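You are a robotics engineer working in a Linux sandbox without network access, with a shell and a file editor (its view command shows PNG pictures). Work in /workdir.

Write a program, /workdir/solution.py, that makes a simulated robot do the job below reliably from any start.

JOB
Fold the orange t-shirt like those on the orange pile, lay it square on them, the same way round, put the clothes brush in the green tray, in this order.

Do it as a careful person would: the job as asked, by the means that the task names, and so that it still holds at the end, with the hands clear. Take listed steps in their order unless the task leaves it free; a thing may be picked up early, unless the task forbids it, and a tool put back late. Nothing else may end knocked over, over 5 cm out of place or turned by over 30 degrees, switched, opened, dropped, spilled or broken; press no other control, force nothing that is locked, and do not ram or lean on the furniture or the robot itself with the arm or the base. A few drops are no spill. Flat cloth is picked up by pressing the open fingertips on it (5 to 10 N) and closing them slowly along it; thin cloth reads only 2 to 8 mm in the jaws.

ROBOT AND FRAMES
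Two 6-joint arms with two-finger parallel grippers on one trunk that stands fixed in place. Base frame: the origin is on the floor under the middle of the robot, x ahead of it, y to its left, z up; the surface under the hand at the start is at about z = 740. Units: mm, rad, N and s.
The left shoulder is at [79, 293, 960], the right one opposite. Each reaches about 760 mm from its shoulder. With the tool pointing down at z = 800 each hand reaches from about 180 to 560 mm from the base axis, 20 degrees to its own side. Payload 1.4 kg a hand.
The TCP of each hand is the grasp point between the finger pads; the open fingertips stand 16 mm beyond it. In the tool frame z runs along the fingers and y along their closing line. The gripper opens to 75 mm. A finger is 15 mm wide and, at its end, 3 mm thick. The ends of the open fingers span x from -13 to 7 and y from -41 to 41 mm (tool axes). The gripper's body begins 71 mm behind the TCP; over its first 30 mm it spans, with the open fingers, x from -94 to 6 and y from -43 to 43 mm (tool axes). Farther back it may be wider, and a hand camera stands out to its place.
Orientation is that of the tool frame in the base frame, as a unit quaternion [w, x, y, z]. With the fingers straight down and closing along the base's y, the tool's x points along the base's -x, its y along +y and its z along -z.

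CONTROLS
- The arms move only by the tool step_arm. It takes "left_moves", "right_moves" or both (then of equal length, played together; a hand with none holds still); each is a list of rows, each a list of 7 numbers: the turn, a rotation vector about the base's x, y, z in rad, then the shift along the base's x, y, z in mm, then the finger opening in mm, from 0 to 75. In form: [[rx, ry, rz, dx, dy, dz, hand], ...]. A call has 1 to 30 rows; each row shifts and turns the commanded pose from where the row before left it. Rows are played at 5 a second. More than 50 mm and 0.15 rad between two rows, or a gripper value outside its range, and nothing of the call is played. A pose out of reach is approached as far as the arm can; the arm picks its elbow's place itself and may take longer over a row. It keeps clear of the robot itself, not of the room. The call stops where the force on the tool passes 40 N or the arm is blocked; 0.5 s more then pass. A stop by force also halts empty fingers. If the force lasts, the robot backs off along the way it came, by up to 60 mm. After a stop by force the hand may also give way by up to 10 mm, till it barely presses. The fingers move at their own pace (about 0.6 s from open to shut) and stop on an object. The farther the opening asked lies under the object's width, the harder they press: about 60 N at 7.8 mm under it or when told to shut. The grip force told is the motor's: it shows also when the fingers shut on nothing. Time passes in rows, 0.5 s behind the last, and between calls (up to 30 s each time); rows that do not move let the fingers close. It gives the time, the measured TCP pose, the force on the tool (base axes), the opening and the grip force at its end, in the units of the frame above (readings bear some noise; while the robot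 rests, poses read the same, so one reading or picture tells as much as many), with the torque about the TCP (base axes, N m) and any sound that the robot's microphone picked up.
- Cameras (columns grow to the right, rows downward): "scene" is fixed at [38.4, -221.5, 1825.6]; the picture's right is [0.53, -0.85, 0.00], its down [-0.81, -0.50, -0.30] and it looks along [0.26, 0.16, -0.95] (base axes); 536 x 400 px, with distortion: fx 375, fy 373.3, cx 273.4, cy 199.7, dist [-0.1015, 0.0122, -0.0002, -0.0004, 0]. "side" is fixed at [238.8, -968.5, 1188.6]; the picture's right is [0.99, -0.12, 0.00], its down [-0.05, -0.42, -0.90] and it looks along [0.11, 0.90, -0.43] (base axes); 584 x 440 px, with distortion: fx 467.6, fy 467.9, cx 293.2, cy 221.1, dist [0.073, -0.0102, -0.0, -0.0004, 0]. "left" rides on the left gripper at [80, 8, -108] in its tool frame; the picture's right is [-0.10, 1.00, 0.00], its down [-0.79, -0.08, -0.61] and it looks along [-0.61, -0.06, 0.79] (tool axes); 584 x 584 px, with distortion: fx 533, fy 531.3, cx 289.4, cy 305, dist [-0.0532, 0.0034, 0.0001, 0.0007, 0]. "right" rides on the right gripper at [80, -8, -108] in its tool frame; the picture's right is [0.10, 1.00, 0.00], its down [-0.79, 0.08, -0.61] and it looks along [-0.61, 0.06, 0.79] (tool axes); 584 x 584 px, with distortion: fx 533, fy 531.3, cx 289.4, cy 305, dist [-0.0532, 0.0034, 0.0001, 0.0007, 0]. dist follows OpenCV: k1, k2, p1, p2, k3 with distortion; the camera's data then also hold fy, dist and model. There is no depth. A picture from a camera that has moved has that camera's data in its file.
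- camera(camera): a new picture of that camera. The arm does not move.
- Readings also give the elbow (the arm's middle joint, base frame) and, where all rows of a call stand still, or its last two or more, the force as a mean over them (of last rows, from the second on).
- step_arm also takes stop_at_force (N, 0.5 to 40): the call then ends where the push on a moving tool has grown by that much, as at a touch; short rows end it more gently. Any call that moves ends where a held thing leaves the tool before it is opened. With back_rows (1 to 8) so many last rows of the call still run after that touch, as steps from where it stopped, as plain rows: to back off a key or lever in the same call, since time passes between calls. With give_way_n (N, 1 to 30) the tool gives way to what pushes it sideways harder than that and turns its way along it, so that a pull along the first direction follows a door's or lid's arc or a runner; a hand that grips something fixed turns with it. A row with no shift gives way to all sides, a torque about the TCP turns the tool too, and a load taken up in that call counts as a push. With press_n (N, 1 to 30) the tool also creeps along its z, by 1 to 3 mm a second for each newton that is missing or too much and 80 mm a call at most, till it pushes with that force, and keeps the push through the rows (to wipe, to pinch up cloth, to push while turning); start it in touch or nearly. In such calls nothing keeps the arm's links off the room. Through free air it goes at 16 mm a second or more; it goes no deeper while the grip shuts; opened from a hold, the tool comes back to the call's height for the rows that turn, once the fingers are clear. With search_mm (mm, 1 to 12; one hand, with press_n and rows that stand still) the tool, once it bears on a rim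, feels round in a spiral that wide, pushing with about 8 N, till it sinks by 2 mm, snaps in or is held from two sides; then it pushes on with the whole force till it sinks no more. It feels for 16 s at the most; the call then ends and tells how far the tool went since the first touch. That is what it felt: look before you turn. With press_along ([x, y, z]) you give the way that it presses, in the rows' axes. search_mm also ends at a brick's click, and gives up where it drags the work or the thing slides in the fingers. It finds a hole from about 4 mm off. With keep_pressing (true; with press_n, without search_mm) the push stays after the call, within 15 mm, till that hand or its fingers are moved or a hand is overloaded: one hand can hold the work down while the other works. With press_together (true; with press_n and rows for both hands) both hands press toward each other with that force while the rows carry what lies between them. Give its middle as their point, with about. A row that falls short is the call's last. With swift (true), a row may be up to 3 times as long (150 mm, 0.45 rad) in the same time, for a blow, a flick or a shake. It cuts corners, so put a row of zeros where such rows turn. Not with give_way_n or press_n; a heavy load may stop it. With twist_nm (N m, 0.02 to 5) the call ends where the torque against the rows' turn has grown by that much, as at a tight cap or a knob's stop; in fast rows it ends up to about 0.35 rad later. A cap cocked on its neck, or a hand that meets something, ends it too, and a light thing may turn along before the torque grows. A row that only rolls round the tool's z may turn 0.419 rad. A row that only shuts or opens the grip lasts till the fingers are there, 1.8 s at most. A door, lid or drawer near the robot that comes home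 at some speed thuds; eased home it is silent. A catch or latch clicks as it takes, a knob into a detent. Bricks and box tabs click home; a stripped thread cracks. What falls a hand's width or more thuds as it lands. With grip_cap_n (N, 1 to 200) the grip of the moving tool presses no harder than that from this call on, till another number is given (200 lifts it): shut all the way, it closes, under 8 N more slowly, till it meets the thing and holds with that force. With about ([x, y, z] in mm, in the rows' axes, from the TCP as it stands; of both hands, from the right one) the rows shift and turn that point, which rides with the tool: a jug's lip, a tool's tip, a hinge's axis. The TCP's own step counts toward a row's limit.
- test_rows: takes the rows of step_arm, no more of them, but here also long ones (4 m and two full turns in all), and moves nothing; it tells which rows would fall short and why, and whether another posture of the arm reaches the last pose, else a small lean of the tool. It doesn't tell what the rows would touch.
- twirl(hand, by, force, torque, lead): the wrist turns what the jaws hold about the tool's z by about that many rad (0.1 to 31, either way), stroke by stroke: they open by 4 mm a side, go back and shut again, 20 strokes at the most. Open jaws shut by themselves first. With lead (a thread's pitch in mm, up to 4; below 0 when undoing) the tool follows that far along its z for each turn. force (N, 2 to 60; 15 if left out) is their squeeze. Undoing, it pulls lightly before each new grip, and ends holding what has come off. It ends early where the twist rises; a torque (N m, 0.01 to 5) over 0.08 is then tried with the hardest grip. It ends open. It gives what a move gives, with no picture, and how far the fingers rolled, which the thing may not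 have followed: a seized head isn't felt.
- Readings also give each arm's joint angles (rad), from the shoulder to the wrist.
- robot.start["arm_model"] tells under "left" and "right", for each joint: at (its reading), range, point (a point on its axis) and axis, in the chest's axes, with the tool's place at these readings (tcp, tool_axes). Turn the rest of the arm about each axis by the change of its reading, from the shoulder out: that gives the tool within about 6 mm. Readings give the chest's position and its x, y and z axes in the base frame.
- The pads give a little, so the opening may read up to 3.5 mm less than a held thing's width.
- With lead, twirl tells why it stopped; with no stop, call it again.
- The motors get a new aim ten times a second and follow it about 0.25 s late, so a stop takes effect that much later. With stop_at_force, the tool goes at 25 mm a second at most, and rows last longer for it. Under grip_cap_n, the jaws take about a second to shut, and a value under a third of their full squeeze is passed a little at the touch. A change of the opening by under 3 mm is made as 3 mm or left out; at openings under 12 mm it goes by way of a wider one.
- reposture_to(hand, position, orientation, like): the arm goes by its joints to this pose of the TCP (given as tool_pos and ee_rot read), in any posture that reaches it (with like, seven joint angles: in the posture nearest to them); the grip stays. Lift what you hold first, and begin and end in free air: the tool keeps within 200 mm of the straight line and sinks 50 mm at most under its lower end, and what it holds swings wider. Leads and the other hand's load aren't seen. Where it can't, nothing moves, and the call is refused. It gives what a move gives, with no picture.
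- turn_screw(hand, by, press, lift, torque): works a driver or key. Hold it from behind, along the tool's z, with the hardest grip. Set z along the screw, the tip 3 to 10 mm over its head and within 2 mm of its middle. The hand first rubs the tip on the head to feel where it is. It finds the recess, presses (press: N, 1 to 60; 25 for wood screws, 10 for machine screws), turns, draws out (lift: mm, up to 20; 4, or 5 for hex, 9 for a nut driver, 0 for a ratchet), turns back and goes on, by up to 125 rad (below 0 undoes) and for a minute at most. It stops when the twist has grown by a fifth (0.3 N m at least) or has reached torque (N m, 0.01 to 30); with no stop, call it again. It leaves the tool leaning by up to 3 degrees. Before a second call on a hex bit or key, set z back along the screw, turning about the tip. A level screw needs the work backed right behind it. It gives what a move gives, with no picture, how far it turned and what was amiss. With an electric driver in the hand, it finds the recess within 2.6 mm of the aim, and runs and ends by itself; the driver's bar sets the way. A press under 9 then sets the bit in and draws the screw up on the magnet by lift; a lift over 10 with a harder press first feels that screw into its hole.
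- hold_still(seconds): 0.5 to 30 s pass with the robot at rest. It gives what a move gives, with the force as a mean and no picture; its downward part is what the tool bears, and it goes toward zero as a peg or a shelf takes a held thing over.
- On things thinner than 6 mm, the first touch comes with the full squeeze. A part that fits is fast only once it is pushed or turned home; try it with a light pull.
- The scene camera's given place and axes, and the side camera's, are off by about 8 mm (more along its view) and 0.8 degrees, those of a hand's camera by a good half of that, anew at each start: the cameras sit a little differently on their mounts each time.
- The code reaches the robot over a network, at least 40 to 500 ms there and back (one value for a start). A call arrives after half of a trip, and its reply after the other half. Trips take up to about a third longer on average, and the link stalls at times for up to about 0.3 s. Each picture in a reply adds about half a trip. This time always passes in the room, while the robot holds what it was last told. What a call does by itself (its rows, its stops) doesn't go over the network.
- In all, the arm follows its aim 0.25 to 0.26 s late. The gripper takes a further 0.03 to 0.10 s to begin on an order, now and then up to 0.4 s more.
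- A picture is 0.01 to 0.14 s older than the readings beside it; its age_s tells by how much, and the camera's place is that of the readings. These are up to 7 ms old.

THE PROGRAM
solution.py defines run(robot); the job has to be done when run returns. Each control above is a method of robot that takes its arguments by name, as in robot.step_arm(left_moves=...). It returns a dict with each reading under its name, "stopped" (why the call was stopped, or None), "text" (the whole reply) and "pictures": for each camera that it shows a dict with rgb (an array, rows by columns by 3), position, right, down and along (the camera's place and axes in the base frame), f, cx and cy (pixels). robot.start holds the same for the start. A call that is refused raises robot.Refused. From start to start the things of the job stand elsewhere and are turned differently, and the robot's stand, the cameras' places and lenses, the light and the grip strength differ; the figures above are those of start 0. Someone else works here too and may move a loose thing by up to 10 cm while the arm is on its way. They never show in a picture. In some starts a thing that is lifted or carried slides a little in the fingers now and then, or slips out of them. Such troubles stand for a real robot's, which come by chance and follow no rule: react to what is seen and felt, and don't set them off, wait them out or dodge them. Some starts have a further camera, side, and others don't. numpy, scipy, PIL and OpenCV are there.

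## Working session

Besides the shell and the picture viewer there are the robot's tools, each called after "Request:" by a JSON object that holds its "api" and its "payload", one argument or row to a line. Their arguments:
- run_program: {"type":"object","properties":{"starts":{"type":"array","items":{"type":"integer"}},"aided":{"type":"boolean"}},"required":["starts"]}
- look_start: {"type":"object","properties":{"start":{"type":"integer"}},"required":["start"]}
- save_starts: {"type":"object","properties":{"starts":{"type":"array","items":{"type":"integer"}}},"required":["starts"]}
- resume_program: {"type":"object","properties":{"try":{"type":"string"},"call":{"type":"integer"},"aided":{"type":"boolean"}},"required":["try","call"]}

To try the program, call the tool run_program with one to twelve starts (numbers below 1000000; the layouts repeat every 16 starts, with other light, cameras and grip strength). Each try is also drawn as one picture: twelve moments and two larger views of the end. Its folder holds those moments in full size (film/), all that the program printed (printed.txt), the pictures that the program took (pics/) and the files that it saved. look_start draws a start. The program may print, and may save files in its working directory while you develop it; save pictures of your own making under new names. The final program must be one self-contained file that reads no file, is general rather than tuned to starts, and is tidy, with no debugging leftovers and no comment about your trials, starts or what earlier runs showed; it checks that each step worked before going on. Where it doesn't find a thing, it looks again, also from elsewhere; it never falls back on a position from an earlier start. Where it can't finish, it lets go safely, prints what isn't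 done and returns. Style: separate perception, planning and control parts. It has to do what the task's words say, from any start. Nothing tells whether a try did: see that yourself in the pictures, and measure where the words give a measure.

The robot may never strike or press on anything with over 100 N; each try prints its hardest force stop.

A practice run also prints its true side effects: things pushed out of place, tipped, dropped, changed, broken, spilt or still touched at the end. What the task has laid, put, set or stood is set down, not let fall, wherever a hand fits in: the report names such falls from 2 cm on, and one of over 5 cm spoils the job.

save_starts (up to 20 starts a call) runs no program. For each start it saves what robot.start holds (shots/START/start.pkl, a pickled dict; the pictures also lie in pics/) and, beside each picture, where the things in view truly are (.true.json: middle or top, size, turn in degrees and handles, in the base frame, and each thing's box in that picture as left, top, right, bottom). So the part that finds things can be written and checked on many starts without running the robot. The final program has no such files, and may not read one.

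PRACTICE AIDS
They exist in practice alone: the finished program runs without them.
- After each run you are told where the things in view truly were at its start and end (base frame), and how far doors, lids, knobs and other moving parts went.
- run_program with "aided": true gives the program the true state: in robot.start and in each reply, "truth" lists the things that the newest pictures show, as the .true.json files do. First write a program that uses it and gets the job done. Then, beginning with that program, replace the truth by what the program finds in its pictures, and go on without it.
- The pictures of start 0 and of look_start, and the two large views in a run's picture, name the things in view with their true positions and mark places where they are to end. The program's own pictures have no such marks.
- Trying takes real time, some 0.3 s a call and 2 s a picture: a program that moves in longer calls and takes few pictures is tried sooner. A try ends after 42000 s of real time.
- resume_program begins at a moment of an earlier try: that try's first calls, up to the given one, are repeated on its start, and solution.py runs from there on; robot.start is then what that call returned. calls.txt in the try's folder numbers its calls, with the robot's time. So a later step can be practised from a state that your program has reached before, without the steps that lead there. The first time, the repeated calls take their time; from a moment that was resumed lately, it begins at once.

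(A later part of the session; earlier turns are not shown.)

Request:
{"api": "run_program", "payload": {
  "starts": [67,68,71,72,74,76,79,69,77,78,73,75],
  "aided": true
}}

```text
start 67: the program ran to its end; ended at 328 s after 131 calls; force stops 0; side effects: none; picture: runs/024_start67/film.png
truly, at the start (base frame, mm): orange shop t-shirt middle [562.0, 185.0, 742.0], its own corners (two of the hem, then the upper outer ends) [[772.0, 41.0, 742.0], [762.0, 342.0, 743.0], [453.0, 411.0, 743.0], [469.0, -49.0, 743.0]], the middle of its top edge [382.0, 179.0, 742.0], 100% lying open; clothes brush middle [480.0, 567.0, 755.0], turned -38.0 degrees; green tray top [505.0, -345.0, 744.0], turned -90.0 degrees; folded orange t-shirt middle [496.0, -166.0, 770.0], turned -86.0 degrees; folded orange t-shirt middle [503.0, -171.0, 750.0], turned -88.0 degrees; green tray middle [505.0, -345.0, 750.0], turned -90.0 degrees
truly, at the end (base frame, mm): orange shop t-shirt middle [479.0, -166.0, 797.0], its own corners (two of the hem, then the upper outer ends) [[523.0, -107.0, 782.0], [570.0, -249.0, 784.0], [555.0, -166.0, 785.0], [544.0, -157.0, 782.0]], the middle of its top edge [589.0, -188.0, 786.0], 31% lying open; clothes brush middle [492.0, -341.0, 759.0], turned -84.0 degrees; green tray top [505.0, -345.0, 744.0], turned -90.0 degrees; green tray middle [505.0, -345.0, 750.0], turned -90.0 degrees; crushed cardboard box middle [334.0, -800.0, 870.0], turned 0.0 degrees; folded orange t-shirt middle [496.0, -166.0, 770.0], turned -86.0 degrees; folded orange t-shirt middle [503.0, -171.0, 750.0], turned -88.0 degrees

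start 68: the program ran to its end; ended at 276 s after 124 calls; force stops 0; side effects: none; picture: runs/024_start68/film.png
truly, at the start (base frame, mm): orange shop t-shirt middle [562.0, -15.0, 742.0], its own corners (two of the hem, then the upper outer ends) [[772.0, -159.0, 742.0], [762.0, 142.0, 743.0], [453.0, 211.0, 743.0], [469.0, -249.0, 743.0]], the middle of its top edge [382.0, -21.0, 742.0], 100% lying open; clothes brush middle [419.0, 388.0, 755.0], turned -3.0 degrees; green tray top [505.0, -545.0, 744.0], turned -90.0 degrees; folded orange t-shirt middle [478.0, -362.0, 770.0], turned -85.0 degrees; folded orange t-shirt middle [485.0, -367.0, 750.0], turned -88.0 degrees; green tray middle [505.0, -545.0, 750.0], turned -90.0 degrees
truly, at the end (base frame, mm): orange shop t-shirt middle [466.0, -360.0, 795.0], its own corners (two of the hem, then the upper outer ends) [[548.0, -349.0, 794.0], [554.0, -401.0, 791.0], [494.0, -330.0, 791.0], [522.0, -400.0, 809.0]], the middle of its top edge [557.0, -357.0, 786.0], 27% lying open; clothes brush middle [503.0, -532.0, 759.0], turned -92.0 degrees; green tray top [505.0, -542.0, 744.0], turned -90.0 degrees; folded orange t-shirt middle [478.0, -362.0, 770.0], turned -85.0 degrees; folded orange t-shirt middle [485.0, -367.0, 750.0], turned -88.0 degrees; green tray middle [505.0, -542.0, 750.0], turned -90.0 degrees

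start 71: the program ran to its end; ended at 303 s after 114 calls; force stops 0; side effects: none; picture: runs/024_start71/film.png
truly, at the start (base frame, mm): orange shop t-shirt middle [462.0, 185.0, 742.0], its own corners (two of the hem, then the upper outer ends) [[672.0, 41.0, 742.0], [662.0, 342.0, 743.0], [353.0, 411.0, 743.0], [369.0, -49.0, 743.0]], the middle of its top edge [282.0, 179.0, 742.0], 100% lying open; clothes brush middle [413.0, 521.0, 755.0], turned 136.0 degrees; green tray top [405.0, -345.0, 744.0], turned -90.0 degrees; folded orange t-shirt middle [382.0, -177.0, 770.0], turned -83.0 degrees; folded orange t-shirt middle [389.0, -180.0, 750.0], turned -85.0 degrees; green tray middle [405.0, -345.0, 750.0], turned -90.0 degrees
truly, at the end (base frame, mm): orange shop t-shirt middle [369.0, -179.0, 794.0], its own corners (two of the hem, then the upper outer ends) [[423.0, -120.0, 788.0], [478.0, -226.0, 788.0], [381.0, -150.0, 786.0], [433.0, -178.0, 786.0]], the middle of its top edge [470.0, -163.0, 782.0], 30% lying open; clothes brush middle [405.0, -355.0, 759.0], turned 89.0 degrees; green tray top [405.0, -345.0, 744.0], turned -90.0 degrees; green tray middle [405.0, -345.0, 750.0], turned -90.0 degrees; folded orange t-shirt middle [382.0, -177.0, 770.0], turned -83.0 degrees; folded orange t-shirt middle [389.0, -180.0, 750.0], turned -85.0 degrees

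start 72: the program ran to its end; ended at 274 s after 114 calls; force stops 0; side effects: none; picture: runs/024_start72/film.png
truly, at the start (base frame, mm): orange shop t-shirt middle [412.0, 35.0, 742.0], its own corners (two of the hem, then the upper outer ends) [[622.0, -109.0, 742.0], [612.0, 192.0, 743.0], [303.0, 261.0, 743.0], [319.0, -199.0, 743.0]], the middle of its top edge [232.0, 29.0, 742.0], 100% lying open; clothes brush middle [251.0, 339.0, 755.0], turned 148.0 degrees; green tray top [355.0, -495.0, 744.0], turned -90.0 degrees; folded orange t-shirt middle [333.0, -319.0, 770.0], turned -93.0 degrees; folded orange t-shirt middle [338.0, -326.0, 750.0], turned -96.0 degrees; green tray middle [355.0, -495.0, 750.0], turned -90.0 degrees; folded grey t-shirt middle [697.0, -459.0, 769.0], turned -89.0 degrees
truly, at the end (base frame, mm): orange shop t-shirt middle [330.0, -329.0, 795.0], its own corners (two of the hem, then the upper outer ends) [[436.0, -293.0, 793.0], [423.0, -365.0, 794.0], [384.0, -305.0, 789.0], [358.0, -381.0, 810.0]], the middle of its top edge [418.0, -340.0, 795.0], 26% lying open; clothes brush middle [348.0, -485.0, 759.0], turned 92.0 degrees; green tray top [355.0, -494.0, 744.0], turned -90.0 degrees; green tray middle [355.0, -494.0, 750.0], turned -90.0 degrees; folded orange t-shirt middle [333.0, -320.0, 770.0], turned -93.0 degrees; folded orange t-shirt middle [338.0, -326.0, 750.0], turned -96.0 degrees

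start 74: the program ran to its end; ended at 279 s after 117 calls; force stops 0; side effects: none; picture: runs/024_start74/film.png
truly, at the start (base frame, mm): orange shop t-shirt middle [512.0, 35.0, 742.0], its own corners (two of the hem, then the upper outer ends) [[722.0, -109.0, 742.0], [712.0, 192.0, 743.0], [403.0, 261.0, 743.0], [419.0, -199.0, 743.0]], the middle of its top edge [332.0, 29.0, 742.0], 100% lying open; clothes brush middle [400.0, 377.0, 755.0], turned 156.0 degrees; green tray top [455.0, -495.0, 744.0], turned -90.0 degrees; folded orange t-shirt middle [433.0, -318.0, 770.0], turned -94.0 degrees; folded orange t-shirt middle [438.0, -325.0, 750.0], turned -97.0 degrees; green tray middle [455.0, -495.0, 750.0], turned -90.0 degrees
truly, at the end (base frame, mm): orange shop t-shirt middle [428.0, -311.0, 794.0], its own corners (two of the hem, then the upper outer ends) [[510.0, -268.0, 785.0], [520.0, -340.0, 785.0], [463.0, -286.0, 789.0], [484.0, -354.0, 800.0]], the middle of its top edge [523.0, -327.0, 785.0], 27% lying open; clothes brush middle [459.0, -487.0, 759.0], turned 89.0 degrees; green tray top [455.0, -495.0, 744.0], turned -90.0 degrees; folded orange t-shirt middle [433.0, -318.0, 770.0], turned -94.0 degrees; folded orange t-shirt middle [438.0, -325.0, 750.0], turned -97.0 degrees; green tray middle [455.0, -495.0, 750.0], turned -90.0 degrees

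start 76: the program ran to its end; ended at 270 s after 119 calls; force stops 0; side effects: none; picture: runs/024_start76/film.png
truly, at the start (base frame, mm): orange shop t-shirt middle [512.0, 35.0, 742.0], its own corners (two of the hem, then the upper outer ends) [[722.0, -109.0, 742.0], [712.0, 192.0, 743.0], [403.0, 261.0, 743.0], [419.0, -199.0, 743.0]], the middle of its top edge [332.0, 29.0, 742.0], 100% lying open; clothes brush middle [461.0, 353.0, 755.0], turned -67.0 degrees; green tray top [455.0, -495.0, 744.0], turned -90.0 degrees; folded orange t-shirt middle [438.0, -321.0, 770.0], turned -89.0 degrees; folded orange t-shirt middle [445.0, -327.0, 750.0], turned -91.0 degrees
truly, at the end (base frame, mm): orange shop t-shirt middle [432.0, -322.0, 793.0], its own corners (two of the hem, then the upper outer ends) [[532.0, -257.0, 786.0], [516.0, -373.0, 792.0], [484.0, -318.0, 786.0], [478.0, -328.0, 795.0]], the middle of its top edge [526.0, -325.0, 785.0], 29% lying open; clothes brush middle [458.0, -485.0, 759.0], turned -93.0 degrees; green tray top [455.0, -494.0, 744.0], turned -90.0 degrees; folded orange t-shirt middle [436.0, -322.0, 770.0], turned -89.0 degrees; folded orange t-shirt middle [444.0, -328.0, 750.0], turned -91.0 degrees; green tray middle [455.0, -494.0, 750.0], turned -90.0 degrees

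start 79: the program ran to its end; ended at 301 s after 124 calls; force stops 0; side effects: none; picture: runs/024_start79/film.png
truly, at the start (base frame, mm): orange shop t-shirt middle [462.0, -15.0, 742.0], its own corners (two of the hem, then the upper outer ends) [[672.0, -159.0, 742.0], [662.0, 142.0, 743.0], [353.0, 211.0, 743.0], [369.0, -249.0, 743.0]], the middle of its top edge [282.0, -21.0, 742.0], 100% lying open; clothes brush middle [451.0, 314.0, 755.0], turned -77.0 degrees; green tray top [405.0, -545.0, 744.0], turned -90.0 degrees; folded orange t-shirt middle [395.0, -363.0, 770.0], turned -89.0 degrees; folded orange t-shirt middle [402.0, -369.0, 750.0], turned -91.0 degrees; green tray middle [405.0, -545.0, 750.0], turned -90.0 degrees
truly, at the end (base frame, mm): orange shop t-shirt middle [383.0, -360.0, 794.0], its own corners (two of the hem, then the upper outer ends) [[478.0, -308.0, 787.0], [481.0, -407.0, 790.0], [407.0, -345.0, 785.0], [448.0, -385.0, 790.0]], the middle of its top edge [475.0, -368.0, 787.0], 27% lying open; clothes brush middle [405.0, -532.0, 759.0], turned -90.0 degrees; green tray top [405.0, -543.0, 744.0], turned -90.0 degrees; folded orange t-shirt middle [391.0, -362.0, 770.0], turned -88.0 degrees; green tray middle [405.0, -543.0, 750.0], turned -90.0 degrees; folded orange t-shirt middle [398.0, -368.0, 750.0], turned -90.0 degrees

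start 69: the program ran to its end; ended at 286 s after 119 calls; force stops 0; side effects: none; picture: runs/024_start69/film.png
truly, at the start (base frame, mm): orange shop t-shirt middle [462.0, 35.0, 742.0], its own corners (two of the hem, then the upper outer ends) [[672.0, -109.0, 742.0], [662.0, 192.0, 743.0], [353.0, 261.0, 743.0], [369.0, -199.0, 743.0]], the middle of its top edge [282.0, 29.0, 742.0], 100% lying open; clothes brush middle [415.0, 429.0, 755.0], turned -62.0 degrees; green tray top [405.0, -495.0, 744.0], turned -90.0 degrees; folded orange t-shirt middle [384.0, -318.0, 770.0], turned -87.0 degrees; folded orange t-shirt middle [391.0, -324.0, 750.0], turned -90.0 degrees; green tray middle [405.0, -495.0, 750.0], turned -90.0 degrees
truly, at the end (base frame, mm): orange shop t-shirt middle [368.0, -320.0, 794.0], its own corners (two of the hem, then the upper outer ends) [[433.0, -290.0, 788.0], [458.0, -354.0, 786.0], [402.0, -283.0, 797.0], [440.0, -333.0, 794.0]], the middle of its top edge [464.0, -317.0, 782.0], 28% lying open; clothes brush middle [402.0, -495.0, 759.0], turned -91.0 degrees; green tray top [405.0, -495.0, 744.0], turned -90.0 degrees; green tray middle [405.0, -495.0, 750.0], turned -90.0 degrees; folded orange t-shirt middle [384.0, -318.0, 770.0], turned -87.0 degrees; folded orange t-shirt middle [391.0, -324.0, 750.0], turned -90.0 degrees

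start 77: the program ran to its end; ended at 302 s after 122 calls; force stops 0; side effects: none; picture: runs/024_start77/film.png
truly, at the start (base frame, mm): orange shop t-shirt middle [462.0, 135.0, 742.0], its own corners (two of the hem, then the upper outer ends) [[672.0, -9.0, 742.0], [662.0, 292.0, 743.0], [353.0, 361.0, 743.0], [369.0, -99.0, 743.0]], the middle of its top edge [282.0, 129.0, 742.0], 100% lying open; clothes brush middle [435.0, 542.0, 755.0], turned -17.0 degrees; green tray top [405.0, -395.0, 744.0], turned -90.0 degrees; folded orange t-shirt middle [388.0, -221.0, 770.0], turned -89.0 degrees; folded orange t-shirt middle [395.0, -227.0, 750.0], turned -91.0 degrees; green tray middle [405.0, -395.0, 750.0], turned -90.0 degrees
truly, at the end (base frame, mm): orange shop t-shirt middle [383.0, -245.0, 792.0], its own corners (two of the hem, then the upper outer ends) [[466.0, -163.0, 788.0], [486.0, -296.0, 784.0], [436.0, -215.0, 786.0], [428.0, -284.0, 794.0]], the middle of its top edge [472.0, -225.0, 784.0], 27% lying open; clothes brush middle [409.0, -421.0, 759.0], turned -91.0 degrees; green tray top [405.0, -403.0, 744.0], turned -90.0 degrees; green tray middle [405.0, -403.0, 750.0], turned -90.0 degrees; crushed cardboard box middle [234.0, -850.0, 870.0], turned 0.0 degrees; folded orange t-shirt middle [388.0, -221.0, 770.0], turned -89.0 degrees; folded orange t-shirt middle [395.0, -227.0, 750.0], turned -91.0 degrees

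start 78: the program ran to its end; ended at 291 s after 125 calls; force stops 0; side effects: none; picture: runs/024_start78/film.png
truly, at the start (base frame, mm): orange shop t-shirt middle [412.0, 135.0, 742.0], its own corners (two of the hem, then the upper outer ends) [[622.0, -9.0, 742.0], [612.0, 292.0, 743.0], [303.0, 361.0, 743.0], [319.0, -99.0, 743.0]], the middle of its top edge [232.0, 129.0, 742.0], 100% lying open; clothes brush middle [256.0, 396.0, 755.0], turned -179.0 degrees; green tray top [355.0, -395.0, 744.0], turned -90.0 degrees; folded orange t-shirt middle [338.0, -214.0, 770.0], turned -83.0 degrees; folded orange t-shirt middle [345.0, -216.0, 750.0], turned -85.0 degrees; green tray middle [355.0, -395.0, 750.0], turned -90.0 degrees
truly, at the end (base frame, mm): orange shop t-shirt middle [334.0, -217.0, 793.0], its own corners (two of the hem, then the upper outer ends) [[423.0, -186.0, 787.0], [440.0, -279.0, 788.0], [370.0, -192.0, 791.0], [378.0, -250.0, 794.0]], the middle of its top edge [426.0, -206.0, 791.0], 28% lying open; clothes brush middle [350.0, -404.0, 759.0], turned 89.0 degrees; green tray top [355.0, -395.0, 744.0], turned -90.0 degrees; green tray middle [355.0, -395.0, 750.0], turned -90.0 degrees; crushed cardboard box middle [184.0, -850.0, 870.0], turned 0.0 degrees; folded orange t-shirt middle [338.0, -214.0, 770.0], turned -83.0 degrees; folded orange t-shirt middle [345.0, -217.0, 750.0], turned -85.0 degrees

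start 73: the program ran to its end; ended at 284 s after 115 calls; force stops 0; side effects: none; picture: runs/024_start73/film.png
truly, at the start (base frame, mm): orange shop t-shirt middle [562.0, 135.0, 742.0], its own corners (two of the hem, then the upper outer ends) [[772.0, -9.0, 742.0], [762.0, 292.0, 743.0], [453.0, 361.0, 743.0], [469.0, -99.0, 743.0]], the middle of its top edge [382.0, 129.0, 742.0], 100% lying open; clothes brush middle [456.0, 459.0, 755.0], turned 80.0 degrees; green tray top [505.0, -395.0, 744.0], turned -90.0 degrees; folded orange t-shirt middle [454.0, -214.0, 770.0], turned -87.0 degrees; folded orange t-shirt middle [461.0, -221.0, 750.0], turned -89.0 degrees; green tray middle [505.0, -395.0, 750.0], turned -90.0 degrees
truly, at the end (base frame, mm): orange shop t-shirt middle [445.0, -216.0, 795.0], its own corners (two of the hem, then the upper outer ends) [[527.0, -165.0, 786.0], [541.0, -251.0, 788.0], [484.0, -203.0, 792.0], [504.0, -238.0, 798.0]], the middle of its top edge [540.0, -207.0, 786.0], 28% lying open; clothes brush middle [503.0, -400.0, 759.0], turned 93.0 degrees; green tray top [505.0, -395.0, 744.0], turned -90.0 degrees; folded orange t-shirt middle [454.0, -215.0, 770.0], turned -87.0 degrees; folded orange t-shirt middle [461.0, -221.0, 750.0], turned -89.0 degrees; green tray middle [505.0, -395.0, 750.0], turned -90.0 degrees

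start 75: the program ran to its end; ended at 288 s after 127 calls; force stops 0; side effects: none; picture: runs/024_start75/film.png
truly, at the start (base frame, mm): orange shop t-shirt middle [512.0, 135.0, 742.0], its own corners (two of the hem, then the upper outer ends) [[722.0, -9.0, 742.0], [712.0, 292.0, 743.0], [403.0, 361.0, 743.0], [419.0, -99.0, 743.0]], the middle of its top edge [332.0, 129.0, 742.0], 100% lying open; clothes brush middle [484.0, 485.0, 755.0], turned 75.0 degrees; green tray top [455.0, -395.0, 744.0], turned -90.0 degrees; folded orange t-shirt middle [404.0, -218.0, 770.0], turned -89.0 degrees; folded orange t-shirt middle [411.0, -224.0, 750.0], turned -92.0 degrees
truly, at the end (base frame, mm): orange shop t-shirt middle [399.0, -215.0, 793.0], its own corners (two of the hem, then the upper outer ends) [[502.0, -124.0, 777.0], [493.0, -262.0, 790.0], [436.0, -186.0, 786.0], [421.0, -279.0, 795.0]], the middle of its top edge [491.0, -217.0, 788.0], 29% lying open; clothes brush middle [447.0, -394.0, 759.0], turned 89.0 degrees; green tray top [455.0, -395.0, 744.0], turned -90.0 degrees; green tray middle [455.0, -395.0, 750.0], turned -90.0 degrees; folded orange t-shirt middle [402.0, -216.0, 770.0], turned -90.0 degrees; folded orange t-shirt middle [409.0, -223.0, 750.0], turned -93.0 degrees; crushed cardboard box middle [284.0, -850.0, 870.0], turned 0.0 degrees
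```

```bash
cd /workdir && python3 an.py 024 | grep -v o1.0 | cut -c1-260
```

```text
== 67 calr z778 -3,-1 
   -89d 385x198 hem -160,119,-187,-13 cuff 113,1,153,145 neck 184,-92 z762 o0.69 
   -99d 380x292 hem -185,154,-189,18 cuff 104,84,119,233 neck 190,5 z762 o0.69 P 3.8/4.8 z737/749 
   -98d 378x140 hem -175,7,-186,-24 cuff 106,49,124,-42 neck 189,7 z776 o0.47 
   -21d 374x140 hem -175,-6,-186,-38 cuff 105,38,112,-52 neck 183,-10 z775 o0.47 | pile e=-7,0 0d 178x168 z775 P 3.6/6.4 z744/753 P 3.6 z743 P 5.0 z743 
   collar [  0. -54.] true 89,-57 o0.29 
   collar [  6.  -34.5] true 96,-33 o0.29 
   collar [ -4.5 -30. ] true 87,-33 o0.29 overhang 31 
   END c -17,1 neck 91,-28 hem 31,57,68,-88 zh 782,784,785,782 top 830 o0.31 corners 59,102 -116,85 -93,-55 85,-75
== 68 calr z774 3,3 
   -88d 385x196 hem -177,111,-193,-13 cuff 108,16,135,146 neck 177,-88 z761 o0.68 
   -96d 387x295 hem -202,148,-199,24 cuff 94,97,101,230 neck 178,5 z761 o0.68 P 1.9/4.1 z743/740 P 3.7 z743 
   -94d 379x154 hem -193,17,-201,-52 cuff 79,45,121,-59 neck 180,4 z768 o0.49 
   -16d 391x158 hem -186,26,-199,-56 cuff 90,49,122,-55 neck 186,0 z764 o0.5 | pile e=-5,-6 -0d 186x166 z771 P 7.6/7.1 z749/744 
   collar [  4.5 -28.5] true 88,-27 o0.23 NOTE(right hand out of reach, approached as ) 
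   collar [-1.5 -6. ] true 82,-8 o0.24 overhang 10 
   END c -12,3 neck 79,-2 hem 71,7,72,-45 zh 794,791,791,809 top 817 o0.27 corners 80,90 -91,82 -88,-71 63,-83
== 69 calr z775 -11,-1 
   -86d 392x215 hem -170,117,-188,-17 cuff 113,-2,145,151 neck 183,-85 z761 o0.72 
   -94d 389x300 hem -192,149,-190,14 cuff 106,73,114,229 neck 187,2 z761 o0.72 P 4.1/4.6 z741/740 
   -94d 387x149 hem -191,15,-189,-15 cuff 103,47,119,-50 neck 186,5 z764 o0.48 
   -25d 388x155 hem -190,28,-192,-27 cuff 107,44,119,-52 neck 187,1 z768 o0.5 | pile e=-5,-6 -1d 188x171 z772 P 6.1/7.2 z740/745 
   collar [  3. -15.] true 84,-13 o0.25 
   collar [-4.5 -4.5] true 79,-4 o0.26 overhang 19 
   END c -16,-1 neck 80,-3 hem 50,25,72,-40 zh 788,786,797,794 top 816 o0.28 corners 64,100 -109,69 -99,-76 76,-88
== 71 calr z777 -15,-14 
   -86d 392x203 hem -165,110,-192,-10 cuff 110,7,150,143 neck 181,-97 z760 o0.7 
   -93d 387x299 hem -182,148,-194,26 cuff 103,80,126,221 neck 187,-13 z760 o0.7 P 4.0/4.6 z737/742 
   -92d 394x148 hem -177,6,-198,-28 cuff 94,49,126,-41 neck 187,-12 z765 o0.49 
   -26d 395x156 hem -181,28,-198,-37 cuff 94,47,123,-39 neck 184,-13 z767 o0.5 | pile e=-4,-10 1d 186x163 z774 P 6.3/6.9 z746/738 
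   collar [-13.5 -33. ] true 76,-24 o0.26 
   collar [-1.5 -1.5] true 86,3 o0.26 overhang 28 
   END c -13,-0 neck 89,3 hem 48,52,89,-60 zh 788,788,786,786 top 825 o0.3 corners 53,113 -112,61 -76,-90 109,-44
== 72 calr z776 -4,-5 
   -90d 383x198 hem -177,107,-182,-8 cuff 117,4,137,152 neck 181,-85 z766 o0.69 
   -98d 382x292 hem -196,144,-186,29 cuff 109,80,109,229 neck 184,-0 z766 o0.69 P 6.3/5.5 z741/741 
   -97d 378x143 hem -193,14,-190,-16 cuff 111,64,120,-48 neck 184,2 z765 o0.48 
   -25d 376x143 hem -192,12,-192,-20 cuff 111,58,120,-51 neck 185,-1 z765 o0.48 | pile e=-7,-7 -1d 181x168 z773 P 7.4/7.4 z746/749 
   collar [-1.5 -7.5] true 85,-16 o0.24 overhang 14 
   END c -2,-10 neck 86,-17 hem 101,31,92,-41 zh 793,794,789,810 top 816 o0.26 corners -82,61 -86,-74 68,-101 89,74
== 73 calr z776 -13,13 
   -86d 391x202 hem -170,117,-192,-13 cuff 110,16,139,150 neck 182,-85 z762 o0.69 
   -95d 386x298 hem -194,154,-196,23 cuff 99,99,106,236 neck 186,11 z762 o0.69 P 3.4/3.4 z740/743 
   -94d 385x160 hem -194,27,-195,-39 cuff 89,55,96,-17 neck 184,10 z768 o0.51 
   -23d 387x169 hem -188,45,-193,-51 cuff 94,48,100,-22 neck 189,5 z770 o0.52 | pile e=-3,-6 1d 187x170 z773 P 6.8/6.5 z745/744 
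   collar [ -3.  -10.5] true 88,-8 o0.26 
   collar [-3.   1.5] true 86,3 o0.26 overhang 17 
   END c -9,-2 neck 86,2 hem 75,45,85,-42 zh 786,788,792,798 top 817 o0.28 corners 73,96 -100,66 -92,-79 69,-100
== 74 calr z775 -6,8 
   -89d 392x204 hem -172,114,-184,-24 cuff 115,5,142,152 neck 183,-86 z765 o0.7 
   -96d 391x301 hem -193,153,-187,15 cuff 106,83,115,231 neck 185,1 z765 o0.7 P 3.1/3.4 z740/740 
   -95d 392x154 hem -183,22,-194,-29 cuff 93,50,124,-45 neck 187,0 z764 o0.5 
   -24d 399x158 hem -180,20,-192,-37 cuff 100,41,125,-50 neck 191,-8 z764 o0.5 | pile e=-2,-4 1d 188x169 z772 STOP(pinch) P 6.8/6.8 z744/750 
   collar [ -6. -21.] true 87,-17 o0.25 NOTE(right hand out of reach, approached as ) 
   collar [-1.5 -4.5] true 90,-3 o0.25 overhang 21 
   END c -5,7 neck 90,-3 hem 73,55,88,-16 zh 785,785,789,800 top 816 o0.27 corners -96,66 -82,-76 82,-77 78,100
== 75 calr z776 0,-6 
   -88d 388x196 hem -183,106,-186,-8 cuff 124,-3,130,151 neck 181,-82 z757 o0.7 
   -95d 387x296 hem -200,146,-190,33 cuff 118,74,105,229 neck 184,3 z757 o0.7 P 4.2/3.8 z740/742 
   -94d 384x146 hem -198,13,-196,-26 cuff 102,43,109,-60 neck 181,8 z767 o0.48 
   -24d 384x153 hem -196,29,-195,-27 cuff 107,45,108,-56 neck 184,9 z765 o0.5 | pile e=-6,-7 -1d 186x168 z773 P 7.0/7.7 z747/743 
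   collar [ -6. -24.] true 83,-26 o0.26 
   collar [0. 0.] true 88,-2 o0.27 overhang 26 STOP(carry_brush) 
   END c -5,3 neck 87,-1 hem 100,92,88,-46 zh 777,790,786,795 top 819 o0.29 corners -89,77 -97,-56 77,-94 94,101
== 76 calr z774 10,10 
   -90d 386x203 hem -175,116,-184,-5 cuff 116,-9,136,149 neck 181,-82 z760 o0.7 
   -98d 387x297 hem -197,153,-190,32 cuff 108,69,106,229 neck 182,6 z760 o0.7 P 3.0/3.8 z742/741 
   -96d 383x152 hem -199,39,-196,-20 cuff 103,42,108,-32 neck 180,2 z768 o0.5 
   -27d 386x162 hem -188,65,-190,-30 cuff 111,46,112,-33 neck 185,0 z766 o0.52 | pile e=-5,-6 2d 187x165 z771 P 7.5/7.2 z745/744 
   collar [  3.  -13.5] true 93,-12 o0.26 
   collar [-3.   4.5] true 85,7 o0.27 
   collar [-1.5 -7.5] true 87,-6 o0.27 overhang 17 
   END c -6,-1 neck 88,-6 hem 95,62,77,-53 zh 786,792,786,795 top 824 o0.29 corners 86,95 -85,80 -98,-76 63,-103
== 77 calr z774 -16,-32 
   -84d 391x201 hem -181,109,-192,-14 cuff 112,1,132,148 neck 175,-89 z761 o0.69 
   -92d 389x300 hem -202,148,-195,25 cuff 103,83,102,231 neck 178,3 z761 o0.69 P 4.2/3.8 z741/741 
   -91d 386x148 hem -200,20,-197,-25 cuff 96,38,100,-47 neck 178,4 z767 o0.47 
   -26d 387x156 hem -196,44,-196,-28 cuff 100,41,101,-42 neck 182,4 z766 o0.49 | pile e=-5,-18 0d 188x169 z771 P 6.7/6.1 z744/732 
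   collar [ -7.5 -18. ] true 78,-18 o0.25 
   collar [-3.  0.] true 84,-0 o0.25 overhang 28 STOP(carry_brush) 
   END c -5,-24 neck 84,-5 hem 79,57,97,-77 zh 788,784,786,794 top 816 o0.27 corners 73,74 -104,31 -67,-107 89,-101
== 78 calr z776 -1,-23 
   -87d 403x204 hem -178,106,-187,-14 cuff 115,1,136,153 neck 181,-85 z759 o0.71 
   -94d 398x301 hem -196,145,-190,25 cuff 108,79,109,232 neck 184,1 z759 o0.71 P 5.1/3.2 z742/743 
   -93d 395x156 hem -193,20,-197,-36 cuff 92,44,122,-33 neck 181,3 z768 o0.49 
   -24d 393x161 hem -188,22,-196,-39 cuff 100,43,125,-37 neck 184,-1 z767 o0.5 | pile e=-7,-12 -1d 184x173 z773 STOP(pinch) P 8.0/8.0 z745/741 
   collar [ -1.5 -25.5] true 83,-26 o0.24 
   collar [ 4.5 -6. ] true 89,-7 o0.25 overhang 23 STOP(carry_brush) 
   END c -4,-2 neck 88,-3 hem 88,17,93,-77 zh 787,788,791,794 top 814 o0.28 corners 85,80 -82,84 -92,-72 85,-99
== 79 calr z776 16,-29 
   -91d 390x195 hem -175,111,-189,-11 cuff 115,24,137,149 neck 181,-89 z760 o0.69 
   -99d 387x295 hem -196,151,-192,28 cuff 104,106,108,233 neck 186,4 z760 o0.69 STOP(pinch) P 3.1/3.7 z741/742 
   -96d 382x153 hem -190,14,-194,-33 cuff 103,55,128,-49 neck 184,4 z772 o0.5 
   -28d 382x161 hem -186,26,-194,-39 cuff 110,55,129,-49 neck 186,2 z766 o0.52 | pile e=-6,-11 1d 181x167 z772 P 7.1/7.4 z746/751 
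   collar [  7.5 -19.5] true 93,-25 o0.24 
   collar [ -7.5 -12. ] true 77,-6 o0.25 NOTE(right hand out of reach, approached as ) NOTE(right hand out of reach, approached as ) 
   collar [-4.5 -1.5] true 80,-7 o0.25 overhang 17 
   END c -12,3 neck 80,-6 hem 84,54,85,-45 zh 787,790,785,790 top 816 o0.27 corners -99,69 -95,-67 63,-89 73,97
```

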